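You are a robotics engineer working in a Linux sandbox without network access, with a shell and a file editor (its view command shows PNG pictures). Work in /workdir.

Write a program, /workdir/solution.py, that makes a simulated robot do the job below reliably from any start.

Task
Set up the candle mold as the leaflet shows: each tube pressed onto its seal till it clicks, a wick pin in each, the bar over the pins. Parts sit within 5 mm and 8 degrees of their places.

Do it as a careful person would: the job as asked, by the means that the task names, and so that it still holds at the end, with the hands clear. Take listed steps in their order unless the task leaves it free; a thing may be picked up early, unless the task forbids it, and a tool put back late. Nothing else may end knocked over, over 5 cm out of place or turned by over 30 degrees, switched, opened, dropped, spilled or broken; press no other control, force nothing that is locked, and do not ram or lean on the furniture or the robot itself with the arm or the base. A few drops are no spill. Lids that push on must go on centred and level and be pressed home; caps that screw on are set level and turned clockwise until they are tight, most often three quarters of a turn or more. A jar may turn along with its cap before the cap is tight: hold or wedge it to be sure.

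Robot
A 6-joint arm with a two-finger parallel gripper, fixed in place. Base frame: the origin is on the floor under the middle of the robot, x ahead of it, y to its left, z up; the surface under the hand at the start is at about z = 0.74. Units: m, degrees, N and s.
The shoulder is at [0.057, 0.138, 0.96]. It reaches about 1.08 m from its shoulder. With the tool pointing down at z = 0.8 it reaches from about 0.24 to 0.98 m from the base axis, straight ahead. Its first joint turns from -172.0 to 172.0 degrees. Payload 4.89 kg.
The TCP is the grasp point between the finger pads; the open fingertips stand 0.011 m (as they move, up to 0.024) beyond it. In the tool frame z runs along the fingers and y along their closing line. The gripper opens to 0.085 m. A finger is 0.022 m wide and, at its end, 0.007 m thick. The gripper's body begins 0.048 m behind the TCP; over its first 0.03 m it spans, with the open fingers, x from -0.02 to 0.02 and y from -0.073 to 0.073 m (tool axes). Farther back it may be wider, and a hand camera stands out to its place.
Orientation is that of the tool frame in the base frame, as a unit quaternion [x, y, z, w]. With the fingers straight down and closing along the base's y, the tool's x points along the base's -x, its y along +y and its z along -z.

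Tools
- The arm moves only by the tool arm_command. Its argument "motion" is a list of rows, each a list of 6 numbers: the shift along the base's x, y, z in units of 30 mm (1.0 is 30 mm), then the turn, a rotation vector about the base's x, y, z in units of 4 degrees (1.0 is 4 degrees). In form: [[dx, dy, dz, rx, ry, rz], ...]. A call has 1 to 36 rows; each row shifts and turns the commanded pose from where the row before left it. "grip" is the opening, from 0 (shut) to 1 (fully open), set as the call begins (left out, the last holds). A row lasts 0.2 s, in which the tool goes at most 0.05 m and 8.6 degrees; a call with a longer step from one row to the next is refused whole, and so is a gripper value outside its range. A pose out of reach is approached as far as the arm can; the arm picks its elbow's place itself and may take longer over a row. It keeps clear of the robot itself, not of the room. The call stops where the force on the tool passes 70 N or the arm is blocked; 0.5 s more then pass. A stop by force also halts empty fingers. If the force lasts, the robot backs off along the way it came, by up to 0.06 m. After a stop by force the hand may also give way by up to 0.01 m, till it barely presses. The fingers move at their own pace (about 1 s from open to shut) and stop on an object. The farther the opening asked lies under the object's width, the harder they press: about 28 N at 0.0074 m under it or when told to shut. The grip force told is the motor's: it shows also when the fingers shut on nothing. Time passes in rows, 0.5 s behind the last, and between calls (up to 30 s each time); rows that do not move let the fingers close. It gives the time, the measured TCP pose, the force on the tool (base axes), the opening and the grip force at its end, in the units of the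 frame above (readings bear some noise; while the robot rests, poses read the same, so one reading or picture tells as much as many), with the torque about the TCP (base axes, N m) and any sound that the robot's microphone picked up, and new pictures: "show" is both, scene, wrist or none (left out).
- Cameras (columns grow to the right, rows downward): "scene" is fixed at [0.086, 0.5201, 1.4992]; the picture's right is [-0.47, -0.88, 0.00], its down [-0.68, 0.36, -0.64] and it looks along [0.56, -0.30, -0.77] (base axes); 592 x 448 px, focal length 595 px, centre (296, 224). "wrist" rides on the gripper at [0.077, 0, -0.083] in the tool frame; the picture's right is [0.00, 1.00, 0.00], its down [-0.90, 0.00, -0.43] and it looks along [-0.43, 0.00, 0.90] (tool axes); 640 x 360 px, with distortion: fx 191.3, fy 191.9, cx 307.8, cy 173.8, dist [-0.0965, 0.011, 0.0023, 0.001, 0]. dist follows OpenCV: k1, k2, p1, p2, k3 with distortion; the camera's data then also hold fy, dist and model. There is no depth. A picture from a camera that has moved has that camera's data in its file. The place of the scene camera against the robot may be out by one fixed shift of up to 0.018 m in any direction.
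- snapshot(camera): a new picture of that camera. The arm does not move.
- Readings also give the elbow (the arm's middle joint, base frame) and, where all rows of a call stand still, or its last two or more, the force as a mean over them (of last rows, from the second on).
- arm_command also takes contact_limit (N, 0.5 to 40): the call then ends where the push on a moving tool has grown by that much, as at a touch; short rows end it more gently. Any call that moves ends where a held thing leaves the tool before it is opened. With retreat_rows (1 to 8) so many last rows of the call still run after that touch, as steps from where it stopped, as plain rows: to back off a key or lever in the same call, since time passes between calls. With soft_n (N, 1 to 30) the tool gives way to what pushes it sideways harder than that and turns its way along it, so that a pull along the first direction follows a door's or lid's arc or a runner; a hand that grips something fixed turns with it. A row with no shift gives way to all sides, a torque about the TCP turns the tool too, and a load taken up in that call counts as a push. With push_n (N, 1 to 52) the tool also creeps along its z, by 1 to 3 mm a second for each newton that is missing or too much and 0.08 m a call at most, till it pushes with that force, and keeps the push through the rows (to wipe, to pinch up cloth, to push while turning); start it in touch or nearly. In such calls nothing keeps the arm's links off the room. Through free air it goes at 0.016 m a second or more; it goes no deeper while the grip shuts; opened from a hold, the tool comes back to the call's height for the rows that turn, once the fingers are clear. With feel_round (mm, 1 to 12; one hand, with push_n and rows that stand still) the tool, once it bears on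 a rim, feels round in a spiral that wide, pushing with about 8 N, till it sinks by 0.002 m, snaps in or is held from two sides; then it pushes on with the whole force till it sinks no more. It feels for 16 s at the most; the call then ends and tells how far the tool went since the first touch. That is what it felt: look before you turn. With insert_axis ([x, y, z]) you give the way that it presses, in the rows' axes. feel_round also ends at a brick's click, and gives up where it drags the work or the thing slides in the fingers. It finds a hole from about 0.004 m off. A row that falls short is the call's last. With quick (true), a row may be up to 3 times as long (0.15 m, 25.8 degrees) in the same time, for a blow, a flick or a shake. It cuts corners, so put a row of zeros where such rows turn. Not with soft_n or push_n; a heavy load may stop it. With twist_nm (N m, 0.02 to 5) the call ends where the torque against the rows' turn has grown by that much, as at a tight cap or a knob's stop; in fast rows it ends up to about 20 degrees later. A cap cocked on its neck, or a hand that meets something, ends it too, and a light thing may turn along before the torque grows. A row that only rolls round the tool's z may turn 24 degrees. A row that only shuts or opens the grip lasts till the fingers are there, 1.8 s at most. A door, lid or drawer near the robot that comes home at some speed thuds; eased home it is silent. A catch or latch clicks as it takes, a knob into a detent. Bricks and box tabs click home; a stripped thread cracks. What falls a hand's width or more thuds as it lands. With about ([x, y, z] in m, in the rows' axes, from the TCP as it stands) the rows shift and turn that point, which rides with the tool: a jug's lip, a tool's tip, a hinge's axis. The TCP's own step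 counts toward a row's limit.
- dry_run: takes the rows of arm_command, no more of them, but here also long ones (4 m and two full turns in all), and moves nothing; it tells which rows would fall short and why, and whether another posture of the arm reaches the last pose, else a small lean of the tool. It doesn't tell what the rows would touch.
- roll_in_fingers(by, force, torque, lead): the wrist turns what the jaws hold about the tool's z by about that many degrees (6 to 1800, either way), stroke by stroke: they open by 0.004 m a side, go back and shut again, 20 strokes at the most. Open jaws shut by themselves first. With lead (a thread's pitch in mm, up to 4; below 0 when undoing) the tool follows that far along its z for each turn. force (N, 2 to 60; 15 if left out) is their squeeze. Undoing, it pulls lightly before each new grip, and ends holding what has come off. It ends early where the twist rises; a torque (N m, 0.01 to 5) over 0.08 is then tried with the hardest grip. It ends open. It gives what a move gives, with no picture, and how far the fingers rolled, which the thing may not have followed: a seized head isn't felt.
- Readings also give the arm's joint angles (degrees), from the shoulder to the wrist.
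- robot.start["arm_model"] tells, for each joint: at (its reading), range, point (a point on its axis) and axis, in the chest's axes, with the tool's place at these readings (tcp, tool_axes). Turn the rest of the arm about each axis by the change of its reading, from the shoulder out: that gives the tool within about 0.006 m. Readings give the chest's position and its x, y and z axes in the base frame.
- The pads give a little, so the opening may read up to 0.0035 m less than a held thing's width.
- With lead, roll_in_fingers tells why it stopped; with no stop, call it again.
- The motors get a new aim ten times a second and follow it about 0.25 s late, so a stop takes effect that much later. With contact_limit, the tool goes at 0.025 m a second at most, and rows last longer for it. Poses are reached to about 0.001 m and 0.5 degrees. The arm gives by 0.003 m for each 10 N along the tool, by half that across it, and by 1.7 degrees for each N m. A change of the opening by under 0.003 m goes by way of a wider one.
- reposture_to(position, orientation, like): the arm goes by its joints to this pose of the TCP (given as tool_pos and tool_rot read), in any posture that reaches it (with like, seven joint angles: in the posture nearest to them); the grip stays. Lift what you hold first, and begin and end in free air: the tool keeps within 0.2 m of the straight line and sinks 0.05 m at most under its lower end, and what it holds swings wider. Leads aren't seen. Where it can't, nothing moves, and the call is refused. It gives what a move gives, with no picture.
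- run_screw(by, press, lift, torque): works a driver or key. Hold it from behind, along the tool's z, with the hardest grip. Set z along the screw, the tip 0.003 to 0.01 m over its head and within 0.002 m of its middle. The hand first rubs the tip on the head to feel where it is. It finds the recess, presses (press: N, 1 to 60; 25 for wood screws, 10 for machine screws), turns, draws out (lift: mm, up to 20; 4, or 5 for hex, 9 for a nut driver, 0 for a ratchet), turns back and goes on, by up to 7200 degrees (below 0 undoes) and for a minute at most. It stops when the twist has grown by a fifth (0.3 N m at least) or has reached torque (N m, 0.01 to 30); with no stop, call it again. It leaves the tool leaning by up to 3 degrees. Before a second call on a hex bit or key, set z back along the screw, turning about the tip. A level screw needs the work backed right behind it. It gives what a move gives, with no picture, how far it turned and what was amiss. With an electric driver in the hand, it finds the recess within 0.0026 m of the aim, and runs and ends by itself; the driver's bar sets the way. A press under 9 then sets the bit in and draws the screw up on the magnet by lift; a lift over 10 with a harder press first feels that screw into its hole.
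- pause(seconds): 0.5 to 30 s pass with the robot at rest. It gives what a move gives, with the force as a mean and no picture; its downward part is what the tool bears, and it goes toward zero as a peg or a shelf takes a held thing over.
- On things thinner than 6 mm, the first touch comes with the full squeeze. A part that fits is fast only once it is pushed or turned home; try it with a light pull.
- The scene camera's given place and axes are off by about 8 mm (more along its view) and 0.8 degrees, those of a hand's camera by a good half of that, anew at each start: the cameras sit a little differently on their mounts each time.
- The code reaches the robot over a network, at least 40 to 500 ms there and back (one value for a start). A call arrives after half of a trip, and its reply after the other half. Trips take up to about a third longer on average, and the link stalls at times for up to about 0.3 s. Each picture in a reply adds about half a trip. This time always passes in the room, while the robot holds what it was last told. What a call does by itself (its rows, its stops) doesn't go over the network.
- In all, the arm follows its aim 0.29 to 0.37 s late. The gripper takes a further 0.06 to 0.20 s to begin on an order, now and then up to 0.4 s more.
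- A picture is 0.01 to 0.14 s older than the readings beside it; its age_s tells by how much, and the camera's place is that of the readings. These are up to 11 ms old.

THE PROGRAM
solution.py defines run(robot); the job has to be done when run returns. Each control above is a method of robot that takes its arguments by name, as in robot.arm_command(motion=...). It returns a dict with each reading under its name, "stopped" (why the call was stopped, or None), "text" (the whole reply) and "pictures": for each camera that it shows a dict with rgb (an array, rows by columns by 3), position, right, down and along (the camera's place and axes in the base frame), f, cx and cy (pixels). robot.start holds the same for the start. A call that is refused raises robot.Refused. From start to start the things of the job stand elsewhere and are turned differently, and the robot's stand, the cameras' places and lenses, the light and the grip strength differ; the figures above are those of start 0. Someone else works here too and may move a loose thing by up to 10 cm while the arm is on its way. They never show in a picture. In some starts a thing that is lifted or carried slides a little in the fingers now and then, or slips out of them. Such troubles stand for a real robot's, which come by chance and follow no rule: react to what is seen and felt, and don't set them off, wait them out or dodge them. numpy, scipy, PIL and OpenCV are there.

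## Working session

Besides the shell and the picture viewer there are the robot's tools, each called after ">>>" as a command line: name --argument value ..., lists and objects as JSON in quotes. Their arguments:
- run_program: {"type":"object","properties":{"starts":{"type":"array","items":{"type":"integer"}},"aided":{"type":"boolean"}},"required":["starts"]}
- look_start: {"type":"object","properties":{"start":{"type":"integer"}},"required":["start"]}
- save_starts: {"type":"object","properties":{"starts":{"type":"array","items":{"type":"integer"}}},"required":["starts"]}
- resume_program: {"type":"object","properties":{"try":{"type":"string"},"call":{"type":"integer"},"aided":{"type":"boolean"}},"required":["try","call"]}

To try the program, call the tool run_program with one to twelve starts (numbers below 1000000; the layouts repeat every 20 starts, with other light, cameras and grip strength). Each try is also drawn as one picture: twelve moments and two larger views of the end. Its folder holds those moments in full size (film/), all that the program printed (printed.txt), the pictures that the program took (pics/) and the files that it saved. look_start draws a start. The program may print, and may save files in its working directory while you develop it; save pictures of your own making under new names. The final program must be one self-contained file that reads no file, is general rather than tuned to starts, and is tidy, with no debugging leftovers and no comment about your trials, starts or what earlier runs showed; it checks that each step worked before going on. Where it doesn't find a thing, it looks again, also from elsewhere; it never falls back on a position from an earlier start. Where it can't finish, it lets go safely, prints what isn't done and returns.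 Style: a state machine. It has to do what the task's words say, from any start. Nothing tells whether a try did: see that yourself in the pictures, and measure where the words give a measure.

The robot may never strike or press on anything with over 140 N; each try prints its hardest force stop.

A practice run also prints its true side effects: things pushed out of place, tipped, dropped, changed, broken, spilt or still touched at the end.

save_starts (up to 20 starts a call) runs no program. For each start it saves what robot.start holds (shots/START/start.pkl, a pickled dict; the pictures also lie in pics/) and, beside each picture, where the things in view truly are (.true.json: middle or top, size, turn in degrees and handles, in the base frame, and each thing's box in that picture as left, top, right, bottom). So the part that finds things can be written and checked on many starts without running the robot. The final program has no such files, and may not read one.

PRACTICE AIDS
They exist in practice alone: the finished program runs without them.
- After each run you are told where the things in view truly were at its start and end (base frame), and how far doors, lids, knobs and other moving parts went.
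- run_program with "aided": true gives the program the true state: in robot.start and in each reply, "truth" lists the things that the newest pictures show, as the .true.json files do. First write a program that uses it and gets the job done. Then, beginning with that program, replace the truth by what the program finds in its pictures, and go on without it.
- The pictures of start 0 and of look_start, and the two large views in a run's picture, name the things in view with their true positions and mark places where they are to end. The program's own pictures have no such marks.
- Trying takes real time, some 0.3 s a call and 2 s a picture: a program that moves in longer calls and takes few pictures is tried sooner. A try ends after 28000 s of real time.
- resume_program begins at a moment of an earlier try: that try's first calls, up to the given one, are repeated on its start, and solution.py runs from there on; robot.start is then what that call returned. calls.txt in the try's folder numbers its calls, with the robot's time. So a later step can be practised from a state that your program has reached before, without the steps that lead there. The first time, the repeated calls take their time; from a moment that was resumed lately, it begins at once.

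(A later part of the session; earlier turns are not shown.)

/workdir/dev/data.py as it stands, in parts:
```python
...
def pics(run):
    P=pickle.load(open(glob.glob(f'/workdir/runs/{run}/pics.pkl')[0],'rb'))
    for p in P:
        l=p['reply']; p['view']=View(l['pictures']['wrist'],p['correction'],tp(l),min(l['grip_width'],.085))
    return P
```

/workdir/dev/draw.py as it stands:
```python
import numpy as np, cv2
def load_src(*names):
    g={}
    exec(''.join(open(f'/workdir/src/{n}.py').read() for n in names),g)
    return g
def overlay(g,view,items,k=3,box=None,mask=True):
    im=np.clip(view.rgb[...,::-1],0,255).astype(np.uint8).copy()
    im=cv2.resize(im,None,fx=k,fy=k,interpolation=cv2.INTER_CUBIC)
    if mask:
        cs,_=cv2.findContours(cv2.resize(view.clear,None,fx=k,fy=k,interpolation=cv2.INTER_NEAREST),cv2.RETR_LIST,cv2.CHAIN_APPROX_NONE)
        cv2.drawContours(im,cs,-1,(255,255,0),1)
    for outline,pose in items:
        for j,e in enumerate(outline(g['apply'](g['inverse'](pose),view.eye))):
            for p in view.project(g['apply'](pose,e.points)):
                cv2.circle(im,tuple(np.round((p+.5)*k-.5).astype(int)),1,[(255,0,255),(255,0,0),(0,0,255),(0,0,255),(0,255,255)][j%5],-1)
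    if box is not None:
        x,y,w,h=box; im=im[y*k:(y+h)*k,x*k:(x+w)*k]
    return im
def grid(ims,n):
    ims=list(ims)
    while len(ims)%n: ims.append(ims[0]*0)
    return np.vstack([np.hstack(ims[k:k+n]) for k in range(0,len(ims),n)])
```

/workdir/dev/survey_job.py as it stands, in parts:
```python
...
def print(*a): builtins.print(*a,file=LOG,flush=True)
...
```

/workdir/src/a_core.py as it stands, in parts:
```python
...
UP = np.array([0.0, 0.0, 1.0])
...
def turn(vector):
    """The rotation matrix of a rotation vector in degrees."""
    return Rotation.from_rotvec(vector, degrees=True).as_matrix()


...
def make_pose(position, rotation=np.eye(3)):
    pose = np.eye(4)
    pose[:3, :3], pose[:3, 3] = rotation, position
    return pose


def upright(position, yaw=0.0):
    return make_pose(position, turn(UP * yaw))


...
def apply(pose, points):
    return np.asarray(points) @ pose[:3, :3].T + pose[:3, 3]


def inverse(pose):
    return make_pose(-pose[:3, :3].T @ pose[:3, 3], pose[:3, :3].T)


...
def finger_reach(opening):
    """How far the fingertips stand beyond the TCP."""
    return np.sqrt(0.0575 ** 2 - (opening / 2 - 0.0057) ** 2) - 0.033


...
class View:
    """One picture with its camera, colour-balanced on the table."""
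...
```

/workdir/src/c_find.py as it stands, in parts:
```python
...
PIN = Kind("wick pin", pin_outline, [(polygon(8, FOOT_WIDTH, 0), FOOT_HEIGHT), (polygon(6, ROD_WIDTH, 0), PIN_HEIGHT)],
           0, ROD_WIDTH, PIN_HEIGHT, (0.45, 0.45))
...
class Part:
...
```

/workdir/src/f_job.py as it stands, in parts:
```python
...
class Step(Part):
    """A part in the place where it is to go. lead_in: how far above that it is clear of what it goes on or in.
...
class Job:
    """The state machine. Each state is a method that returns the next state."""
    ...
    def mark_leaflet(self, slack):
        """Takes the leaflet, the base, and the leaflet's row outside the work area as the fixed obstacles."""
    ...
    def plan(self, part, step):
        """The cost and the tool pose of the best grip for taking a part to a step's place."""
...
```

```bash
cd /workdir && cat dev/fault.py dev/show.sh dev/brief.sh && python dev/flow.py 031 && dev/brief.sh 031_start64 | cut -c1-220 | head -150
```

```text
# dev only: drops parts on purpose
import os as _os
_rng = np.random.default_rng(int(_os.getcwd().split('start')[-1]) + 7)
_bring = Job.bring_over; _drops = []
def _drop(self, step, spread):
    f = self.arm.follow
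    def follow(way, **o):
        self.arm.follow = f
        a = _rng.uniform(0, 360); off = turn(UP * a) @ [_rng.uniform(*spread), 0, 0] + UP * _rng.uniform(0, .03)
        n = len(way); way = [shifted(p, off * max(0, (i + 1 - n / 2) / (n / 2))) for i, p in enumerate(way)]
        cut = n - int(_rng.integers(1, globals().get('CUT', 5)))
        if not f(way[:cut]): return False
        f(way[cut:], grip=(self.part.kind.width + .012) / FULL_OPENING); f([way[-1]] * 3); self.arm.grip(0)
        log('   DROP', step.words, off * 1000); _drops.append(step)
        return False
    self.arm.follow = follow
    r = _bring(self, step); self.arm.follow = f
    return r
_SPREAD = globals().get('SPREAD', {0: (.012, .05), 1: (.008, .03), 2: (.004, .03)})
if MODE == 'collect':
    _stage = int(_os.getcwd().split('start')[-1]) % 3
    def bring_over(self, step):
        if step.stage is None or step.stage < _stage: return _bring(self, step)
        _drop(self, step, _SPREAD[step.stage]); self.let_go(); step.done = True
        raise StopIteration
    Job.bring_over = bring_over
    _carry = Job.carry
    def carry(self):
        try: return _carry(self)
        except StopIteration:
            if all(s.done for s in self.steps if s.stage <= _stage + (_stage == 1)):
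                self.last_seen = self.base[:3, 3]; self.notice = lambda *a: []; self.is_in_place = lambda *a: False; self.notice_fallen = self.notice_perched = lambda: False
                for _ in range(2): self.search()
                return State.END
            return State.CHOOSE
    Job.carry = carry
elif MODE == 'resume':
    def _find_base(self):
        P = _pickle.load(open('/workdir/runs/020_start%s/pics.pkl' % _os.getcwd().split('start')[-1], 'rb'))
        self.base, self._corr = P[-1]['base'], P[-1]['correction']
        self.views = [View(p['reply']['pictures']['wrist'], np.zeros(6), make_pose(p['reply']['tool_pos'], Rotation.from_quat(p['reply']['tool_rot']).as_matrix())) for p in P[:9]]
        self.overview = self.look_round = lambda *a: []
        return State.CALIBRATE
    Job.find_base = _find_base
    _cal = Job.calibrate
    def calibrate(self):
        r = _cal(self)
        for s in self.steps[:DONE]: s.done = True
        self.arm.sounds += ['snap'] * min(DONE, 3)
        del self.overview, self.look_round
        self.loose = []; self.notice(self.views, self.base[:3, 3], WORK_AREA)
        return r
    Job.calibrate = calibrate
    def bring_over(self, step):
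        if step.stage is None or len(_drops) >= len(PLACES): return _bring(self, step)
        x, y, z, yaw, *roll = PLACES[len(_drops)]; _drops.append(step)
        goal = self.base @ upright([x, y, z], yaw) @ make_pose(np.zeros(3), turn(roll or [0, 0, 0]))
        tool = min((goal @ upright(np.zeros(3), a) @ inverse(self.hold) for a in np.arange(0, 360, self.part.kind.period or 30)),
                   key=lambda t: -Space(self.kinematics, self.obstacles([self.part]), self.part.kind.width + .006).room(t)[0] + abs(self.kinematics.solve(t)[2][0]) * 1e-5)
        a = self.arm; hi = at_height(a.aim, .93); hi2 = at_height(tool, .93); sp = Space(self.kinematics, [], .03)
        a.follow(glide(a.aim, hi)) and a.follow(glide(hi, hi2, sp.spin(hi, hi2))) and a.creep(tool, 3)
        a.grip(self.part.kind.width + .008); a.follow([a.aim] * 3); a.follow(glide(a.aim, hi2, stride=.01)); a.grip(0); log('   DROP placed')
        return False
    Job.bring_over = bring_over
else:
    def bring_over(self, step):
        if step.stage is not None and step not in _drops and len(_drops) < MAXDROPS and _rng.random() < PDROP[step.stage]:
            return _drop(self, step, _SPREAD[step.stage])
        return _bring(self, step)
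    Job.bring_over = bring_over
show () 
{ 
    awk -v a="$2" -v b="$3" '/^==/{t=substr($3,3)+0} t>=a&&t<=b' runs/$1/log.txt | grep -v "pic " | cut -c1-${4:-210}
}
#!/bin/bash
# state lines, drags and true poses of the current part
grep -E "^== (grip|drag|put_down|recover|give)|plan_drag|push_n|DROP|notice.* -> (True|\[wick bar)|fallen |true " /workdir/runs/$1/log.txt | sed 's/ in tool.*//' | awk '/true/{if($0==l)next; l=$0} {print}' | cut -c1-${2:-190}
031_60  | 71 round | 112 six-sided DROP REC s s F | 286 REST six- s s | 386 square | 434 six-sided | 474 pin>round DROP REC s s s s s | 754 pin>round s s s s s | 1066 pin>square s s s s s s s s s s GIV
031_61  | 72 round | 118 six-sided | 159 square | 207 pin>round | 258 pin>square | 308 pin>six-sided | 358 bar DROP REC s s F | 522 bar END3
031_62  | 70 round | 123 six-sided | 173 square | 212 pin>round | 266 pin>square | 313 pin>six-sided | 361 bar SLIP REC s | 407 bar END3
031_63  | 75 round | 129 six-sided | 179 square | 230 pin>round slid9 | 295 pin>square | 354 pin>six-sided | 407 bar DROP REC s s F | 579 bar END3
031_64  | 73 six-sided | 121 round | 167 square SLIP REC s s P | 278 square | 317 pin>round DROP REC s s F | 507 REST wick s s F | 664 REST wick s s F | 818 REST wick touch:grip REC s s F | 961 REST wick s s F | 1114 REST wick touch:grip REC s s F | 1250 REST wick SLIP REC s s F | 1384 REST wick s s | 1475 pin>round SLIP REC s | 1523 pin>round | 1581 pin>square DROP REC s s s F | 1758 pin>square DRA REC s s F DRA REC s s F DRA REC s s F DRA REC s s F DRA REC s s F DRA REC s s F | 2687 REST wick s s F | 2827 REST wick touch:grip REC s s F | 2948 REST wick s | 3006 pin>six-sided | 3066 bar END3
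031_65  | 79 round | 130 square DROP REC s s P | 254 square SLIP REC s s F | 440 REST squa s s F | 611 REST squa s s | 724 six-sided | 781 square | 830 pin>round DROP REC s s F | 1006 REST wick s s | 1113 pin>round | 1173 pin>square | 1230 pin>six-sided | 1286 bar END3
031_66  | 75 round | 125 six-sided | 176 square | 225 pin>round | 285 pin>square DROP REC s s F | 451 pin>square | 497 pin>six-sided | 547 bar DROP REC s | 605 bar END3
031_67  | 71 round | 110 six-sided SLIP REC s | 161 square slid4 | 208 six-sided | 259 pin>round | 311 pin>square SLIP REC s | 354 pin>square DROP REC s s | 454 pin>six-sided | 501 bar DROP REC s DRA REC s | 611 bar END3
   notice -> [wick bar [810.5 442.6 738.4] y-29.7 t0.0, wick pin [953.5 235.  738.4] y-44.9 t0.0, wick pin [570.6 218.7 738.4] y-44.9 t0.0, square tube [691.2 578.9 738.4] y-36.9 t0.0, six-s
== grip t=73.9 cpu=23 the six-sided tube on its seal 
       true [0.599, 0.351, 0.777] -91.0 0
       true [0.6, 0.352, 0.778] -90.0 0
       true [0.599, 0.352, 0.788] -90.0 0
       true [0.82, 0.284, 0.827] -106.0 0
       true [0.82, 0.283, 0.813] -105.0 0
       true [0.82, 0.283, 0.79] -105.0 0
       true [0.603, 0.598, 0.777] -52.0 0
== grip t=121.8 cpu=26 the round tube on its seal 
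       true [0.603, 0.598, 0.778] -52.0 0
       true [0.604, 0.597, 0.789] -52.0 0
       true [0.713, 0.389, 0.828] -70.0 0
       true [0.715, 0.388, 0.813] -70.0 0
       true [0.714, 0.389, 0.79] -71.0 0
       true [0.691, 0.579, 0.777] -128.0 0
   notice -> [wick bar [810.9 442.9 738.4] y-29.5 t0.0, square tube [690.9 578.2 738.4] y-36.9 t0.0]
== grip t=167.6 cpu=29 the square tube on its seal 
       true [0.691, 0.579, 0.778] -127.0 0
       true [0.69, 0.577, 0.79] -127.0 0
== recover t=196.6 cpu=30 the square tube on its seal 
       true [0.767, 0.336, 0.791] -135.0 0
   notice -> [wick bar [810.4 442.5 738.4] y-29.7 t0.0, wick pin [953.5 235.1 738.4] y-44.9 t0.0, wick pin [958.9 107.3 738.4] y-44.9 t0.0, wick pin [570.  218.9 738.4] y-44.9 t0.0]
   notice -> [wick bar [810.5 442.6 738.4] y-29.6 t0.0, wick pin [953.7 234.8 738.4] y-44.9 t0.0, wick pin [959.  107.1 738.4] y-44.9 t0.0, wick pin [570.6 218.5 738.4] y-44.9 t0.0]
   notice_perched -> True
== grip t=278.4 cpu=48 the square tube on its seal 
       true [0.767, 0.337, 0.803] -135.0 0
       true [0.766, 0.335, 0.827] -135.0 0
       true [0.767, 0.335, 0.813] -135.0 0
       true [0.767, 0.336, 0.79] -135.0 0
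       true [0.57, 0.219, 0.792] -171.0 0
== grip t=317.2 cpu=50 a wick pin in the round tube 
       true [0.57, 0.219, 0.792] -170.0 0
       true [0.571, 0.219, 0.803] -170.0 0
   DROP a wick pin in the round tube [16.2  4.8  6. ]
== recover t=345.4 cpu=51 a wick pin in the round tube 
       true [0.84, 0.438, 0.756] 111.0 90
       true [0.953, 0.235, 0.792] 117.0 0
       true [0.84, 0.438, 0.756] 111.0 90
   fallen [793.6 419.3 754.1] y113.0 t90.7 seen [90. 78.] found [68. 94.] [52. 83.]
   fallen [958.5 107.5 739.5] y-168.7 t2.1 seen [74. 49.] found [94. 97.] [83. 92.]
   fallen [792.3 420.2 755.2] y112.9 t91.1 seen [100. 100.] found [73. 94.] [57. 65.]
   notice_fallen -> True
== grip t=507.5 cpu=91 the wick pin on the table 
== put_down t=522.4 cpu=91 the wick pin on the table 
       true [0.61, 0.237, 0.749] -34.0 98
       true [0.953, 0.235, 0.792] 117.0 0
       true [0.61, 0.237, 0.749] -34.0 98
   fallen [562.2 219.  754.6] y111.4 t99.7 seen [ 74. 100.] found [69. 93.] [48. 78.]
   fallen [958.4 107.5 739.7] y92.1 t1.6 seen [78. 72.] found [98. 92.] [85. 87.]
   fallen [953.1 234.9 739.3] y139.1 t0.4 seen [79. 72.] found [98. 95.] [78. 92.]
   fallen [562.1 218.6 754.5] y111.4 t98.8 seen [100. 100.] found [62. 95.] [48. 82.]
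   notice_fallen -> True
== grip t=664.5 cpu=118 the wick pin on the table 
== put_down t=679.5 cpu=118 the wick pin on the table 
       true [0.527, 0.209, 0.749] -35.0 98
       true [0.953, 0.235, 0.792] 117.0 0
       true [0.527, 0.209, 0.749] -35.0 98
   fallen [479.4 191.1 756.8] y151.4 t100.7 seen [67. 70.] found [67. 97.] [48. 82.]
   fallen [958.2 107.6 739.9] y-160.6 t1.3 seen [71. 62.] found [99. 89.] [83. 85.]
   fallen [953.7 235.  739. ] y134.1 t0.1 seen [67. 62.] found [100.  93.] [82. 92.]
   fallen [479.6 190.7 756.2] y149.4 t99.9 seen [100. 100.] found [58. 93.] [43. 81.]
   notice_fallen -> True
== grip t=818.2 cpu=141 the wick pin on the table 
== recover t=828.1 cpu=141 the wick pin on the table 
       true [0.953, 0.235, 0.792] 117.0 0
   notice -> [wick bar [810.5 442.6 738.4] y-29.6 t0.0, wick pin [958.9 107.3 738.4] y-44.9 t0.0, wick pin [953.5 235.1 738.4] y-44.9 t0.0]
       true [0.527, 0.209, 0.749] -35.0 98
   fallen [480.2 191.8 754.5] y112.4 t99.3 seen [67. 69.] found [74. 99.] [56. 88.]
   fallen [958.4 107.6 739.8] y-168.5 t1.3 seen [67. 62.] found [94. 84.] [82. 79.]
   fallen [953.6 235.  738.9] y-167.1 t0.1 seen [67. 62.] found [97. 93.] [79. 92.]
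   fallen [479.5 190.9 756.7] y113.0 t100.3 seen [100. 100.] found [58. 91.] [46. 78.]
   notice_fallen -> True
== grip t=961.6 cpu=168 the wick pin on the table 
== put_down t=983.0 cpu=168 the wick pin on the table 
       true [0.527, 0.151, 0.749] 72.0 98
       true [0.953, 0.235, 0.792] 117.0 0
   notice -> [wick bar [810.5 442.5 738.4] y-29.7 t0.0, wick pin [958.9 107.2 738.4] y-44.9 t0.0, wick pin [953.3 235.  738.4] y-44.9 t0.0]
       true [0.527, 0.151, 0.749] 72.0 98
   fallen [479.  133.3 755.8] y-171.6 t100.1 seen [67. 67.] found [63. 93.] [50. 80.]
   fallen [958.2 107.4 739.7] y140.2 t1.0 seen [69. 62.] found [96. 91.] [85. 86.]
   fallen [953.1 234.7 739.5] y154.1 t0.3 seen [56. 47.] found [98. 99.] [84. 98.]
   fallen [478.9 133.2 755.8] y-171.7 t100.0 seen [100. 100.] found [57. 92.] [45. 76.]
   notice_fallen -> True
== grip t=1114.4 cpu=191 the wick pin on the table 
== recover t=1123.8 cpu=191 the wick pin on the table 
       true [0.953, 0.235, 0.792] 117.0 0
       true [0.527, 0.151, 0.749] 72.0 98
   fallen [480.1 134.3 753.9] y-42.4 t98.7 seen [67. 67.] found [ 63. 100.] [49. 90.]
   fallen [958.6 107.5 739.4] y164.1 t1.0 seen [67. 62.] found [97. 87.] [83. 80.]
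   fallen [953.7 234.9 739.2] y98.7 t0.3 seen [56. 47.] found [ 98. 100.] [82. 98.]
   fallen [479.2 133.1 756.2] y-39.2 t99.8 seen [100. 100.] found [62. 93.] [50. 76.]
   notice_fallen -> True
== grip t=1250.4 cpu=216 the wick pin on the table 
== put_down t=1263.4 cpu=216 the wick pin on the table 
== recover t=1265.8 cpu=216 the wick pin on the table 
       true [0.543, 0.162, 0.749] 76.0 98
       true [0.953, 0.235, 0.792] 117.0 0
   notice -> [wick bar [810.6 442.5 738.4] y-29.7 t0.0, wick pin [953.7 235.1 738.4] y-44.9 t0.0, wick pin [959.  107.3 738.4] y-44.9 t0.0]
       true [0.543, 0.162, 0.749] 76.0 98
   fallen [496.9 141.5 756.1] y101.8 t100.4 seen [67. 67.] found [74. 96.] [51. 77.]
   fallen [958.6 107.4 739.5] y128.1 t1.1 seen [70. 62.] found [96. 88.] [80. 85.]
   fallen [953.6 234.9 739.2] y164.6 t0.3 seen [56. 48.] found [97. 99.] [82. 98.]
   fallen [496.3 141.6 755.5] y102.1 t99.9 seen [100. 100.] found [64. 97.] [43. 77.]
   notice_fallen -> True
== grip t=1384.9 cpu=233 the wick pin on the table 
== put_down t=1399.0 cpu=233 the wick pin on the table 
       true [0.563, 0.123, 0.792] 162.0 0
       true [0.953, 0.235, 0.792] 117.0 0
   notice -> [wick bar [810.5 442.5 738.4] y-29.7 t0.0, wick pin [953.4 235.1 738.4] y-44.9 t0.0, wick pin [958.8 107.3 738.4] y-44.9 t0.0]
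       true [0.563, 0.123, 0.792] 162.0 0
== grip t=1475.0 cpu=246 a wick pin in the round tube 
       true [0.562, 0.122, 0.804] 162.0 0
== recover t=1499.1 cpu=246 a wick pin in the round tube 
       true [0.621, 0.225, 0.792] 166.0 0
       true [0.953, 0.235, 0.792] 117.0 0
   notice -> [wick bar [810.6 442.5 738.4] y-29.7 t0.0, wick pin [958.9 107.3 738.4] y-44.9 t0.0, wick pin [953.4 235.1 738.4] y-44.9 t0.0, wick pin [621.2 224.1 738.4] y-44.9 t0.0]
       true [0.621, 0.225, 0.792] 166.0 0
== grip t=1523.5 cpu=253 a wick pin in the round tube 
       true [0.621, 0.225, 0.792] 161.0 0
       true [0.621, 0.224, 0.805] 161.0 0
       true [0.713, 0.387, 0.908] 176.0 0
       true [0.714, 0.389, 0.895] 175.0 0
       true [0.714, 0.388, 0.812] 175.0 0
       true [0.953, 0.235, 0.792] 117.0 0
== grip t=1581.3 cpu=256 a wick pin in the square tube 
       true [0.954, 0.235, 0.804] 117.0 0
   DROP a wick pin in the square tube [  5.1 -13.5   9.4]
== recover t=1609.6 cpu=257 a wick pin in the square tube 
       true [0.714, 0.388, 0.812] 175.0 0
       true [0.958, 0.107, 0.792] 3.0 0
       true [0.714, 0.388, 0.812] 175.0 0
       true [0.821, 0.326, 0.787] 75.0 153
       true [0.714, 0.388, 0.812] 175.0 0
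       true [0.821, 0.326, 0.787] 75.0 153
       true [0.714, 0.388, 0.812] 175.0 0
   fallen [958.6 107.5 739.5] y84.9 t0.7 seen [89. 89.] found [99. 78.] [91. 76.]
   notice_fallen -> False
       true [0.958, 0.107, 0.792] 3.0 0
       true [0.714, 0.388, 0.812] 175.0 0
   fallen [819.8 303.  829.9] y-143.3 t153.2 seen [82. 85.] found [88. 61.] [66. 57.]
       true [0.821, 0.326, 0.787] 75.0 153
       true [0.714, 0.388, 0.812] 175.0 0
       true [0.821, 0.326, 0.787] 75.0 153
       true [0.714, 0.388, 0.812] 175.0 0
   fallen [819.8 303.  829.7] y-143.3 t153.2 seen [100. 100.] found [96. 64.] [78. 62.]
   notice_fallen -> True
       true [0.958, 0.107, 0.792] 3.0 0
== grip t=1758.5 cpu=288 a wick pin in the square tube 
       true [0.959, 0.108, 0.792] 3.0 0
```

```bash
cd /workdir && source dev/show.sh; show 031_start64 490 545 200; echo ------; show 031_start64 650 700 200 | head -50; echo -----; show 031_start64 1370 1410 200
```

```text
== choose t=494.2 cpu=83 a wick pin in the round tube 
   rests_for -> [wick pin [611.9 236.4 738.4] y-44.9 t0.0, wick pin [563.4 217.8 756.2] y112.9 t91.1]
   plan -> [inf, None]
   plan -> [19.2817, [855.8 455.6 771.3] y-145.7 t141.9]
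== approach t=494.2 cpu=87 the wick pin on the table 
   plan -> [19.2817, [855.8 455.6 771.3] y-145.7 t141.9]
     #190 33 {'grip': 1.0} [825.  523.1 905.3] err [-2.2 -4.8  3.4] F [0.2, 1.0, 0.0] g 0.0852  
   plan -> [18.6474, [855.8 455.6 771.3] y-145.7 t141.9]
== grip t=507.5 cpu=91 the wick pin on the table 
     #191 1 {'grip': 0.2588235294117647} [825.1 523.1 905.3] err [-2.1 -4.8  3.4] F [-0.3, -0.4, 0.5] g 0.0219  
     #192 9 {} [844.6 476.  817.7] err [-1.4 -4.3  1.8] F [0.4, -0.4, -0.6] g 0.0219  
     #195 13 {'contact_limit': 5} [855.4 455.8 771.7] err [-0.4  0.2  0.4] F [0.7, 0.0, 0.6] g 0.0219  
     #196 1 {'grip': 0.0} [855.3 455.5 770.9] err [-0.5 -0.1 -0.4] F [0.1, -0.4, -0.1] g 0.004  
     #197 5 {} [854.5 455.1 783.2] err [-1.3 -0.5 -0.1] F [-0.6, -0.3, -1.1] g 0.004  
== put_down t=522.4 cpu=91 the wick pin on the table 
   rests_for -> [wick pin [583.6 264.6 738.4] y-44.9 t0.0, wick pin [535.  246.1 756.2] y112.9 t91.1]
     #198 29 {} [630.4 245.  804.9] err [0.3 1.4 0.1] F [0.2, -0.1, -1.5] g 0.004  
   bring_over -> True
     #199 16 {'contact_limit': 2.5} [628.6 243.1 772.7] err [-1.5 -0.5 34.3] F [-0.5, -0.4, -0.1] g 0.004  stopped in row 10: the force on the tool changed by as much as was asked; the commanded pose 
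     #200 9 {'contact_limit': 2.5} [628.9 243.3 769.2] err [ 0.3  0.2 30.8] F [-0.1, -0.7, -0.8] g 0.004  stopped in row 4: the force on the tool changed by as much as was asked; the commanded pose no
     #201 9 {'contact_limit': 2.5} [629.1 243.2 766.8] err [ 0.2 -0.1 28.4] F [-0.4, 0.3, 0.5] g 0.004  stopped in row 4: the force on the tool changed by as much as was asked; the commanded pose now 
     #202 8 {'contact_limit': 2.5} [628.8 242.6 766.4] err [-0.3 -0.6 28. ] F [0.7, -0.1, 0.2] g 0.004  stopped in row 3: the force on the tool changed by as much as was asked; the commanded pose now 
== release t=536.0 cpu=91 the wick pin on the table 
     #203 1 {'grip': 0.2588235294117647} [629.  243.5 766.6] err [0.2 0.9 0.2] F [0.4, 0.7, 0.5] g 0.0221  
     #204 12 {} [627.8 246.4 906.3] err [-0.1  1.4 -0.1] F [-0.7, -0.6, 0.2] g 0.0221  
== choose t=540.6 cpu=91 the wick pin on the table 
== search t=540.6 cpu=91 the wick pin on the table 
     #205 11 {'grip': 1.0} [613.6 461.6 984.4] err [ 1.2 -1.8 -1. ] F [0.3, -0.4, -0.1] g 0.0852  
       true [0.61, 0.237, 0.749] -34.0 98 in tool [ 161.8 -155.4  235.8]
     #207 10 {'grip': 1.0} [754.2 321.2 984.8] err [ 0.3 -0.9 -0.6] F [0.0, -0.9, 0.6] g 0.0852  
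       true [0.61, 0.237, 0.749] -34.0 98 in tool [161.7  43.  235.6]
     #209 10 {'grip': 1.0} [894.6 178.1 983.9] err [-0.9 -2.8 -1.5] F [0.0, 0.7, 0.7] g 0.0852  
       true [0.953, 0.235, 0.792] 117.0 0 in tool [-81.2  -0.9 192.2]
   notice -> [wick pin [958.9 107.3 738.4] y-44.9 t0.0, wick bar [810.5 442.7 738.4] y-29.7 t0.0, wick pin [953.4 235.2 738.4] y-44.9 t0.0]
------
== grip t=664.5 cpu=118 the wick pin on the table 
     #238 1 {'grip': 0.2588235294117647} [615.2 187.3 898.3] err [1.7 2.7 3.3] F [0.1, 0.7, 0.6] g 0.0215  
     #239 8 {} [606.3 212.1 814.3] err [0.8 0.6 2.7] F [-0.2, 0.6, 0.2] g 0.0215  
     #243 11 {'contact_limit': 5} [603.2 224.5 770.7] err [ 1.8 -0.5  0.8] F [-0.3, 0.6, 0.6] g 0.0215  
     #245 1 {'grip': 0.0} [601.3 225.  770.1] err [-0.1  0.   0.2] F [-0.7, -0.2, -0.7] g 0.0046  
     #246 5 {} [601.5 225.4 782.3] err [0.1 0.4 0.4] F [-0.9, -0.9, -1.0] g 0.0046  
== put_down t=679.5 cpu=118 the wick pin on the table 
   rests_for -> [wick pin [583.6 264.6 738.4] y-44.9 t0.0, wick pin [535.2 247.4 756.6] y111.4 t98.8]
     #247 14 {} [518.5 197.8 801.5] err [ 0.5  0.9 -0.6] F [0.1, 0.2, -0.5] g 0.0046  
   bring_over -> True
     #248 15 {'contact_limit': 2.5} [518.5 197.5 769.8] err [ 0.5  0.6 31.4] F [0.3, -0.5, 1.6] g 0.0046  stopped in row 10: the force on the tool changed by as much as was asked; the commanded pose n
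     #249 9 {'contact_limit': 2.5} [518.5 197.5 769.8] err [ 0.   0.  31.4] F [1.0, -0.5, 0.9] g 0.0046  stopped in row 3: the force on the tool changed by as much as was asked; the commanded pose now
== release t=687.1 cpu=118 the wick pin on the table 
     #250 1 {'grip': 0.26588235294117646} [518.4 197.5 769.8] err [-0.1  0.   0. ] F [0.0, -0.5, 0.2] g 0.0228  
     #251 12 {} [531.2 151.5 910.8] err [-1.1 -0.2  0.9] F [0.5, -0.1, 0.1] g 0.0228  
== choose t=691.7 cpu=118 the wick pin on the table 
== search t=691.7 cpu=118 the wick pin on the table 
     #253 41 {'grip': 1.0} [612.4 463.7 987.4] err [0.  0.3 2. ] F [-0.2, -0.8, 0.6] g 0.0853  
       true [0.527, 0.209, 0.749] -35.0 98 in tool [ 239.7 -118.8  239.7]
     #255 10 {'grip': 1.0} [753.1 319.4 987.7] err [-0.8 -2.7  2.3] F [1.0, 0.5, 1.1] g 0.0853  
       true [0.953, 0.235, 0.792] 117.0 0 in tool [ -82.3 -200.8  195.8]
     #257 10 {'grip': 1.0} [895.1 178.7 985.4] err [-0.4 -2.2 -0. ] F [-0.2, -0.6, 0.0] g 0.0853  
       true [0.953, 0.235, 0.792] 117.0 0 in tool [-81.2  -1.  193.3]
   notice -> [wick pin [958.8 107.3 738.4] y-44.9 t0.0, wick bar [810.5 442.5 738.4] y-29.6 t0.0, wick pin [953.5 235.1 738.4] y-44.9 t0.0]
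-----
== choose t=1377.0 cpu=232 the wick pin on the table 
   rests_for -> [wick pin [555.5 123.2 738.4] y-44.9 t0.0, wick pin [508.  104.  758.5] y102.1 t99.9]
   plan -> [7.9889, [546.5 161.8 762.1] y-157.3 t125.1]
== approach t=1377.0 cpu=233 the wick pin on the table 
   plan -> [7.9889, [546.5 161.8 762.1] y-157.3 t125.1]
     #460 30 {'grip': 1.0} [547.3 159.7 878. ] err [ 0.4 -1.2 -4.1] F [-0.1, -0.3, 0.0] g 0.0853  
   plan -> [7.7172, [546.5 161.8 762.1] y-157.3 t125.1]
== grip t=1384.9 cpu=233 the wick pin on the table 
     #461 1 {'grip': 0.2588235294117647} [547.2 159.8 878. ] err [ 0.3 -1.1 -4.1] F [-0.1, 0.0, -0.1] g 0.0226  
     #462 8 {} [546.6 161.3 800.6] err [-0.1 -0.2 -5.5] F [-0.1, 0.3, 0.5] g 0.0226  
     #464 11 {'contact_limit': 5} [546.7 161.1 762.7] err [ 0.2 -0.7  0.6] F [-0.2, 0.5, 3.8] g 0.0226  
     #467 1 {'grip': 0.0} [546.5 162.4 762.9] err [-0.   0.6  0.8] F [-0.3, 0.1, 6.2] g 0.0043  
     #468 5 {} [545.2 162.3 772.2] err [-1.3  0.5 -1.9] F [-0.2, 0.2, -0.7] g 0.0043  
== put_down t=1399.0 cpu=233 the wick pin on the table 
   rests_for -> [wick pin [555.5 123.2 738.4] y-44.9 t0.0, wick pin [508.  104.  758.3] y102.2 t99.8]
     #469 32 {} [538.6 123.9 829.6] err [-0.2  0.7  8.9] F [-0.8, 0.7, 28.1] g 0.0039  
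   bring_over -> True
     #470 19 {'contact_limit': 2.5} [539.5 123.7 827.1] err [ 0.7  0.5 88.7] F [0.1, -0.4, -0.2] g 0.0039  stopped in row 4: the force on the tool changed by as much as was asked; the commanded pose n
     #471 20 {'contact_limit': 2.5} [539.1 124.  824.3] err [-0.4  0.3 85.9] F [0.1, -0.2, 0.8] g 0.0039  stopped in row 4: the force on the tool changed by as much as was asked; the commanded pose no
     #472 20 {'contact_limit': 2.5} [538.7 123.5 824.4] err [-0.4 -0.5 86. ] F [0.7, 0.9, 1.4] g 0.0039  stopped in row 3: the force on the tool changed by as much as was asked; the commanded pose now
```

```bash
cd /workdir && source dev/show.sh; show 031_start64 1750 3010 200 | grep -E "^==|plan|push_n|fallen|true|touch" | awk '/true/{if($0==l)next; l=$0} {print}' | grep -v "0.714, 0.388\|0.767, 0.33" | sed 's/ in tool.*//' | cut -c1-170 | sed -n 20,130p
```

```text
   plan -> [inf, None]
   plan -> [inf, None]
   plan_drag -> [[820.9 326.4 809.5] y105.0 t180.0, [ 6.6 50.   0. ]]
== drag t=1812.8 cpu=292 a wick pin in the square tube 
   plan_drag -> [[820.9 326.4 809.5] y105.0 t180.0, [ 6.6 50.   0. ]]
     #658 36 {'push_n': 5} [828.8 376.  813.6] err [  1.9  -1.4 -49.8] F [-0.4, 0.1, -1.0] g 0.0  
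== recover t=1840.6 cpu=292 a wick pin in the square tube 
== choose t=1843.2 cpu=292 a wick pin in the square tube 
== search t=1843.2 cpu=292 a wick pin in the square tube 
       true [0.821, 0.327, 0.787] 72.0 153
== choose t=1858.7 cpu=296 a wick pin in the square tube 
== search t=1858.7 cpu=296 a wick pin in the square tube 
   fallen [819.8 302.9 829.9] y-28.5 t152.9 seen [100. 100.] found [91. 66.] [71. 62.]
       true [0.821, 0.327, 0.787] 72.0 153
   fallen [820.  303.  829.8] y-28.6 t153.2 seen [100. 100.] found [96. 66.] [75. 57.]
   notice_fallen -> True
== choose t=1956.3 cpu=313 a wick pin in the square tube 
   plan -> [inf, None]
   plan -> [inf, None]
   plan_drag -> [[821.2 326.4 809.6] y105.0 t180.0, [ 6.6 50.   0. ]]
== drag t=1956.3 cpu=315 a wick pin in the square tube 
   plan_drag -> [[821.2 326.4 809.6] y105.0 t180.0, [ 6.6 50.   0. ]]
     #700 36 {'push_n': 5} [829.2 376.3 812.5] err [  1.6  -0.9 -51.1] F [-0.2, -0.8, -0.3] g 0.0001  
== recover t=1985.2 cpu=316 a wick pin in the square tube 
== choose t=1987.8 cpu=316 a wick pin in the square tube 
== search t=1987.8 cpu=316 a wick pin in the square tube 
       true [0.821, 0.326, 0.787] 70.0 153
== choose t=2003.3 cpu=320 a wick pin in the square tube 
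== search t=2003.3 cpu=320 a wick pin in the square tube 
   fallen [819.9 303.  830. ] y18.3 t153.1 seen [100. 100.] found [90. 66.] [70. 63.]
       true [0.821, 0.326, 0.787] 70.0 153
   fallen [819.9 303.1 829.7] y18.2 t153.1 seen [100. 100.] found [94. 65.] [76. 57.]
   notice_fallen -> True
== choose t=2098.4 cpu=334 a wick pin in the square tube 
   plan -> [inf, None]
   plan -> [inf, None]
   plan_drag -> [[821.3 326.6 809.5] y105.0 t180.0, [ 6.6 50.   0. ]]
== drag t=2098.4 cpu=336 a wick pin in the square tube 
   plan_drag -> [[821.3 326.6 809.5] y105.0 t180.0, [ 6.6 50.   0. ]]
     #741 36 {'push_n': 5} [829.1 376.5 812.6] err [  0.8  -0.3 -50.9] F [-0.1, 0.2, -0.2] g 0.0  
== recover t=2126.5 cpu=336 a wick pin in the square tube 
== choose t=2129.1 cpu=336 a wick pin in the square tube 
== search t=2129.1 cpu=336 a wick pin in the square tube 
       true [0.821, 0.326, 0.787] 70.0 153
== choose t=2144.6 cpu=341 a wick pin in the square tube 
== search t=2144.6 cpu=341 a wick pin in the square tube 
   fallen [820.  302.9 830.1] y-160.8 t153.0 seen [100. 100.] found [90. 65.] [70. 62.]
       true [0.821, 0.326, 0.787] 70.0 153
   fallen [819.8 303.2 829.5] y-160.9 t152.8 seen [100. 100.] found [96. 66.] [75. 57.]
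   notice_fallen -> True
== choose t=2238.4 cpu=355 a wick pin in the square tube 
   plan -> [inf, None]
   plan -> [inf, None]
   plan_drag -> [[821.3 326.9 809.5] y105.0 t180.0, [ 6.6 50.   0. ]]
== drag t=2238.4 cpu=357 a wick pin in the square tube 
   plan_drag -> [[821.3 326.9 809.5] y105.0 t180.0, [ 6.6 50.   0. ]]
     #783 36 {'push_n': 5} [829.2 376.4 813.1] err [  0.9   0.5 -50.2] F [-0.5, 0.2, 0.2] g 0.0  
== recover t=2267.2 cpu=357 a wick pin in the square tube 
== choose t=2269.8 cpu=357 a wick pin in the square tube 
== search t=2269.8 cpu=357 a wick pin in the square tube 
       true [0.821, 0.326, 0.787] 70.0 153
== choose t=2285.3 cpu=361 a wick pin in the square tube 
== search t=2285.3 cpu=361 a wick pin in the square tube 
   fallen [820.1 303.  830.2] y138.8 t153.1 seen [100. 100.] found [88. 67.] [71. 62.]
       true [0.821, 0.326, 0.787] 70.0 153
   fallen [819.9 303.  829.7] y138.8 t153.0 seen [100. 100.] found [94. 59.] [75. 54.]
   notice_fallen -> True
== choose t=2379.4 cpu=375 a wick pin in the square tube 
   plan -> [inf, None]
   plan -> [inf, None]
   plan_drag -> [[821.4 326.6 809.6] y105.0 t180.0, [ 6.6 50.   0. ]]
== drag t=2379.4 cpu=378 a wick pin in the square tube 
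   plan_drag -> [[821.4 326.6 809.6] y105.0 t180.0, [ 6.6 50.   0. ]]
     #825 36 {'push_n': 5} [830.3 376.  812.6] err [  1.1  -0.8 -50.9] F [-0.3, -0.5, 0.4] g 0.0  
== recover t=2408.4 cpu=378 a wick pin in the square tube 
== choose t=2411.0 cpu=378 a wick pin in the square tube 
== search t=2411.0 cpu=378 a wick pin in the square tube 
       true [0.821, 0.327, 0.787] 70.0 153
== choose t=2426.5 cpu=382 a wick pin in the square tube 
== search t=2426.5 cpu=382 a wick pin in the square tube 
       true [0.821, 0.327, 0.787] 70.0 153
   fallen [820.  303.  830.2] y139.1 t153.2 seen [100. 100.] found [92. 61.] [73. 58.]
       true [0.821, 0.327, 0.787] 70.0 153
   fallen [819.8 303.1 829.7] y139.1 t153.0 seen [100. 100.] found [94. 67.] [76. 58.]
   notice_fallen -> True
== choose t=2518.5 cpu=398 a wick pin in the square tube 
   plan -> [inf, None]
   plan -> [inf, None]
   plan_drag -> [[821.4 326.7 809.6] y105.0 t180.0, [ 6.6 50.   0. ]]
== drag t=2518.5 cpu=401 a wick pin in the square tube 
   plan_drag -> [[821.4 326.7 809.6] y105.0 t180.0, [ 6.6 50.   0. ]]
     #866 36 {'push_n': 5} [829.  375.4 867.2] err [ 1.2 -0.6  3.7] F [0.2, -0.4, 4.3] g 0.0003  
== recover t=2548.1 cpu=402 a wick pin in the square tube 
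== choose t=2549.9 cpu=402 a wick pin in the square tube 
== search t=2549.9 cpu=402 a wick pin in the square tube 
== choose t=2565.4 cpu=406 a wick pin in the square tube 
== search t=2565.4 cpu=406 a wick pin in the square tube 
   fallen [911.7 369.6 753.4] y-153.2 t98.2 seen [ 94. 100.] found [62. 89.] [48. 74.]
   fallen [910.1 368.7 755.4] y-157.4 t100.7 seen [100. 100.] found [68. 98.] [48. 87.]
   notice_fallen -> True
== choose t=2679.9 cpu=429 a wick pin in the square tube 
   plan -> [inf, None]
   plan -> [15.6561, [870.  368.1 770.2] y-172.3 t163.9]
== approach t=2679.9 cpu=430 the wick pin on the table 
   plan -> [15.6561, [870.  368.1 770.2] y-172.3 t163.9]
   plan -> [15.0961, [870.  368.1 770.2] y-172.3 t163.9]
== grip t=2687.9 cpu=431 the wick pin on the table 
== put_down t=2702.9 cpu=431 the wick pin on the table 
== release t=2713.8 cpu=432 the wick pin on the table 
== choose t=2718.7 cpu=432 the wick pin on the table 
== search t=2718.7 cpu=432 the wick pin on the table 
```

```bash
cd /workdir && source dev/show.sh; show 031_start64 640 664 200 | grep -E "plan|rests"; show 031_start64 800 829 230| grep -vE "true"; show 031_start64 950 1000 230 | grep -vE "true" | head -30; show 031_start64 1100 1124 230| grep -vE "true"; cat dev/data.py | head -40; ls dev
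```

```text
   rests_for -> [wick pin [527.1 208.  738.4] y-44.9 t0.0, wick pin [478.7 190.7 756.6] y111.4 t98.8]
   plan -> [inf, None]
   plan -> [6.8208, [601.4 225.  769.9] y19.7 t159.3]
   plan -> [6.8208, [601.4 225.  769.9] y19.7 t159.3]
   plan -> [5.4125, [601.4 225.  769.9] y19.7 t159.3]
== choose t=804.4 cpu=140 the wick pin on the table 
   rests_for -> [wick pin [498.8 236.3 738.4] y-44.9 t0.0, wick pin [450.4 219.5 758.5] y149.4 t99.9]
   plan -> [5.6942, [525.3 202.1 769. ] y23.6 t148.1]
== approach t=804.4 cpu=141 the wick pin on the table 
   plan -> [5.6942, [525.3 202.1 769. ] y23.6 t148.1]
     #285 57 {'grip': 1.0} [533.7 177.2 893.7] err [ 1.2 -1.8  3.1] F [0.4, 0.0, -0.6] g 0.0853  
   plan -> [5.0711, [525.3 202.1 769. ] y23.6 t148.1]
== grip t=818.2 cpu=141 the wick pin on the table 
     #286 1 {'grip': 0.2588235294117647} [533.7 177.2 893.7] err [ 1.2 -1.8  3.1] F [0.7, 0.5, 0.2] g 0.0217  
     #287 8 {} [528.2 192.1 814.9] err [ 0.3 -1.8  2.8] F [-0.2, 0.7, 0.5] g 0.0217  
     #290 11 {'contact_limit': 5} [526.6 201.5 768.7] err [ 1.3 -0.6 -0.3] F [0.0, -0.7, -0.1] g 0.0217  stopped in row 11: the force on the tool changed by as much as was asked; the commanded pose now lies on the row's line, as f
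== recover t=828.1 cpu=141 the wick pin on the table 
     #291 12 {} [534.6 175.9 910.7] err [-0.1  0.6  0.6] F [0.2, 0.9, -0.7] g 0.0217  
== grip t=961.6 cpu=168 the wick pin on the table 
     #326 1 {'grip': 0.2588235294117647} [530.2 151.7 899.2] err [-2.6  6.7  3.1] F [0.5, -0.2, 0.4] g 0.0225  
     #327 8 {} [522.2 184.6 817.8] err [-2.1  6.9  3. ] F [-0.9, -0.1, 0.0] g 0.0225  
     #333 12 {'contact_limit': 5} [517.8 196.7 770.3] err [-1.8  1.2 -0.2] F [0.0, 1.1, 1.1] g 0.0225  
     #339 1 {'grip': 0.0} [519.6 195.9 770.9] err [-0.   0.4  0.4] F [0.1, 0.4, 1.9] g 0.0037  
     #340 5 {} [519.6 195.9 783.2] err [-0.   0.4  0.7] F [0.5, 2.0, -0.7] g 0.0037  
== put_down t=983.0 cpu=168 the wick pin on the table 
   rests_for -> [wick pin [527.2 151.4 738.4] y-44.9 t0.0, wick pin [478.8 134.8 759.2] y113.0 t100.3]
     #341 13 {} [517.4 143.4 804. ] err [-0.1 -1.3 -0.8] F [0.4, 0.0, -0.7] g 0.0037  
   bring_over -> True
     #342 16 {'contact_limit': 2.5} [517.7 144.5 772.3] err [ 0.2 -0.2 33.9] F [0.2, -0.6, 1.4] g 0.0037  stopped in row 10: the force on the tool changed by as much as was asked; the commanded pose now lies on the row's line, as 
     #343 9 {'contact_limit': 2.5} [517.5 144.2 772.3] err [-0.2 -0.3 33.9] F [0.5, 0.5, 0.9] g 0.0037  stopped in row 3: the force on the tool changed by as much as was asked; the commanded pose now lies on the row's line, as far
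== release t=990.8 cpu=168 the wick pin on the table 
     #344 1 {'grip': 0.2588235294117647} [517.5 144.2 772.3] err [0. 0. 0.] F [0.2, -0.5, 0.7] g 0.0218  
     #345 12 {} [524.9 125.3 909.7] err [ 1.5  0.1 -1.2] F [0.7, 0.2, 1.1] g 0.0218  
== choose t=995.4 cpu=168 the wick pin on the table 
== search t=995.4 cpu=168 the wick pin on the table 
     #347 40 {'grip': 1.0} [612.1 462.5 985. ] err [-0.3 -0.9 -0.4] F [-0.3, 0.0, 0.5] g 0.0849  
     #349 10 {'grip': 1.0} [754.1 321.1 984.3] err [ 0.2 -1.  -1.1] F [0.4, -0.3, -1.0] g 0.0849  
     #351 10 {'grip': 1.0} [895.3 179.8 984.5] err [-0.2 -1.1 -0.9] F [0.9, -0.1, 1.0] g 0.0849  
   notice -> [wick bar [810.5 442.5 738.4] y-29.7 t0.0, wick pin [958.9 107.2 738.4] y-44.9 t0.0, wick pin [953.3 235.  738.4] y-44.9 t0.0]
== choose t=1106.0 cpu=188 the wick pin on the table 
   rests_for -> [wick pin [498.8 179.7 738.4] y-44.9 t0.0, wick pin [450.3 163.3 758.7] y-171.7 t100.0]
   plan -> [8.0011, [530.4 150.1 762.4] y-159.1 t125.0]
== approach t=1106.0 cpu=189 the wick pin on the table 
   plan -> [8.0011, [530.4 150.1 762.4] y-159.1 t125.0]
     #378 30 {'grip': 1.0} [531.3 148.2 880.9] err [-0.3  1.7 -1.4] F [0.1, -0.7, 0.4] g 0.0849  
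   plan -> [7.7392, [530.4 150.1 762.4] y-159.1 t125.0]
== grip t=1114.4 cpu=191 the wick pin on the table 
     #379 1 {'grip': 0.2588235294117647} [531.3 148.2 880.8] err [-0.3  1.7 -1.5] F [0.4, -0.4, 0.2] g 0.0222  
     #380 8 {} [529.5 150.2 803.2] err [-1.3  1.4 -3.2] F [0.1, -0.5, -0.5] g 0.0222  
     #382 11 {'contact_limit': 5} [532.3 150.3 763.3] err [1.9 0.2 0.9] F [-0.8, 0.2, 1.2] g 0.0222  stopped in row 11: the force on the tool changed by as much as was asked; the commanded pose now lies on the row's line, as far a
== recover t=1123.8 cpu=191 the wick pin on the table 
     #383 12 {} [533.6 145.3 903.1] err [-0.1 -0.7 -0.1] F [-0.2, -0.4, 0.3] g 0.0222  
import sys,pickle,json,time,glob; sys.path.insert(0,'/workdir/dev')
from draw import *
g=load_src('a_core','b_fit','c_find','c_fallen','d_space'); globals().update(g)
np.set_printoptions(suppress=True,linewidth=200,precision=2)
def tp(l): return make_pose(l['tool_pos'],Rotation.from_quat(l['tool_rot']).as_matrix())
def survey(i):
    d=pickle.load(open(glob.glob(f'/workdir/runs/00[678]_start{i}/survey.pkl')[0],'rb'))
    V=[View(l['pictures']['wrist'],d['correction'],tp(l),l['grip_width']) for t,l in d['log']]
    return d,V,json.load(open(f'/workdir/shots/{i}/pics/000_scene.true.json'))['things']
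def truth_of(kind,things):
    key=kind.name.replace(' tube',' mold tube')
    return [upright([*t['centre'][:2],.74],t['yaw']) for t in things if t['name']==key]
KINDS={k.name:k for k in TUBES+[PIN,WICK_BAR]}
def pics(run):
    P=pickle.load(open(glob.glob(f'/workdir/runs/{run}/pics.pkl')[0],'rb'))
    for p in P:
        l=p['reply']; p['view']=View(l['pictures']['wrist'],p['correction'],tp(l),min(l['grip_width'],.085))
    return P
all0.pkl
ba.py
ba2.py
brief.sh
build.sh
data.py
draw.py
fault.py
fix0.pkl
flow.py
geo.py
lib0.py
mk_pins.py
mk_tubes.py
mont.py
sheet.py
show.sh
sum.sh
survey_job.py
t5.py
t_area.py
t_base.py
t_close.py
t_dim.py
t_edge.py
t_fallen.py
t_find.py
t_fit.py
t_flip.py
t_flip2.py
t_held.py
t_k.py
t_lat.py
t_leaf.py
t_look.py
t_margin.py
t_moves.py
t_orth.py
t_other.py
t_perch.py
t_pins.py
t_pop.py
t_refuse.py
t_rel.py
t_seed.py
t_shape.py
t_slide.py
t_tubes.py
t_v.py
t_votes.py
trace.py
x0.pkl
x_press.py
```

```bash
cd /workdir && for d in runs/020_* runs/031_*; do grep -m1 "notice -> " $d/log.txt | sed 's/.*-> \[[a-z -]*\[[ ]*[-0-9. ]* \([0-9.]*\)[ ]*\].*/\1/' | cut -c1-60; done | tr '\n' ' '; echo; cat dev/t_k.py | head -30; sed -n 1,30p dev/draw.py
```

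```text
738.8 738.9 738.9 739.1  739.1 738.5 738.6 738.9  739.1 739.1 738.8 738.8 738.6 738.4 738.4 738.7 739.1 738.5 
import sys; sys.path.insert(0,'dev')
from data import *
st=pickle.load(open('shots/16/start.pkl','rb'))
K=Kinematics(st)
np.set_printoptions(precision=3)
p=make_pose([.2847,.3753,.804],Rotation.from_quat([0.815, 0.105, 0.564, -0.074]).as_matrix())
r=K.solve(p); print(K.shoulder, r[:3]); print(r[3][0])
import numpy as np, cv2
def load_src(*names):
    g={}
    exec(''.join(open(f'/workdir/src/{n}.py').read() for n in names),g)
    return g
def overlay(g,view,items,k=3,box=None,mask=True):
    im=np.clip(view.rgb[...,::-1],0,255).astype(np.uint8).copy()
    im=cv2.resize(im,None,fx=k,fy=k,interpolation=cv2.INTER_CUBIC)
    if mask:
        cs,_=cv2.findContours(cv2.resize(view.clear,None,fx=k,fy=k,interpolation=cv2.INTER_NEAREST),cv2.RETR_LIST,cv2.CHAIN_APPROX_NONE)
        cv2.drawContours(im,cs,-1,(255,255,0),1)
    for outline,pose in items:
        for j,e in enumerate(outline(g['apply'](g['inverse'](pose),view.eye))):
            for p in view.project(g['apply'](pose,e.points)):
                cv2.circle(im,tuple(np.round((p+.5)*k-.5).astype(int)),1,[(255,0,255),(255,0,0),(0,0,255),(0,0,255),(0,255,255)][j%5],-1)
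    if box is not None:
        x,y,w,h=box; im=im[y*k:(y+h)*k,x*k:(x+w)*k]
    return im
def grid(ims,n):
    ims=list(ims)
    while len(ims)%n: ims.append(ims[0]*0)
    return np.vstack([np.hstack(ims[k:k+n]) for k in range(0,len(ims),n)])
```

```bash
cd /workdir && cp -r src src_v3 && cat > dev/t_lie.py <<'EOF'
import sys,pickle,time; sys.path.insert(0,'/workdir/dev')
from draw import *
import draw
g=load_src('a_core','b_fit','c_find','c_fallen','d_space','e_arm','f_job'); globals().update(g)
np.set_printoptions(suppress=True,linewidth=200,precision=1)
def tp(l): return make_pose(l['tool_pos'],Rotation.from_quat(l['tool_rot']).as_matrix())
def job(run):
    n=int(run.split('start')[1])
    P=pickle.load(open(f'/workdir/runs/{run}/pics.pkl','rb'))
    class R: start=pickle.load(open(f'/workdir/shots/{n%20}/start.pkl','rb'))
    j=Job(R); j.base=P[-1]['base']
    j.views=[View(p['reply']['pictures']['wrist'],P[-1]['correction'],tp(p['reply'])) for p in P[:9]]
    j.mark_leaflet(.004); return j
if __name__=='__main__':
  for run in sys.argv[1:]:
    j=job(run); j.views=[]
    for x,y in ((-.15,-.2),(.15,-.2),(0,-.12)):
        out=[]
        for yaw in range(0,360,30):
            foot=j.base@upright([x,y,0],yaw)
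            p=Part(PIN,foot@make_pose([0,0,.0165],turn([0,98,0])),fallen=True); j.loose=[p]
            rest=Step(PIN,j.base@upright([x,y,0]))
            c,t=j.plan(p,rest)
            if t is None: out.append('--')
            else:
                h=inverse(p.pose)@t; out.append('%.1f/p%d/s%d'%(c,round(np.degrees(np.arctan2(h[2,0],-h[2,2]))),apply(h,UP*finger_reach(.004))[2]*1000))
        print(run,apply(j.base,[x,y,0])[:2]*1000,' '.join(out))
EOF
time python dev/t_lie.py 031_start64 020_start41
```

```text
031_start64 [519.9 299.9] 3.7/p57/s34 3.7/p57/s34 6.7/p-45/s33 4.1/p70/s35 3.6/p57/s34 3.6/p57/s34 3.5/p57/s34 3.4/p57/s34 3.3/p57/s34 3.4/p57/s34 3.5/p57/s34 3.6/p57/s34
031_start64 [732.3  88. ] 3.7/p57/s34 5.2/p70/s35 5.1/p70/s35 4.1/p70/s35 4.0/p70/s35 3.5/p57/s34 3.4/p57/s34 3.3/p57/s34 3.4/p57/s34 3.5/p57/s34 3.6/p57/s34 3.7/p57/s34
031_start64 [682.6 250.6] 3.7/p57/s34 4.2/p70/s35 -- 4.1/p70/s35 4.0/p70/s35 4.0/p70/s35 3.4/p57/s34 3.3/p57/s34 3.3/p57/s34 3.4/p57/s34 3.5/p57/s34 3.6/p57/s34
020_start41 [342.8 336.8] 3.7/p57/s34 3.7/p57/s34 5.2/p70/s35 5.1/p70/s35 3.7/p57/s34 3.6/p57/s34 3.5/p57/s34 3.4/p57/s34 3.8/p70/s35 -- 4.9/p70/s35 3.6/p57/s34
020_start41 [555.  124.7] 3.7/p57/s34 5.2/p70/s35 5.1/p70/s35 4.1/p70/s35 4.0/p70/s35 3.5/p57/s34 3.4/p57/s34 3.3/p57/s34 3.8/p70/s35 3.5/p57/s34 3.6/p57/s34 3.7/p57/s34
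020_start41 [505.5 287.3] 3.7/p57/s34 4.2/p70/s35 12.2/p-45/s33 4.1/p70/s35 4.1/p70/s35 4.0/p70/s35 3.5/p57/s34 3.4/p57/s34 3.3/p57/s34 3.4/p57/s34 3.5/p57/s34 3.6/p57/s34
real	0m13.523s
user	0m12.212s
sys	0m1.406s
```

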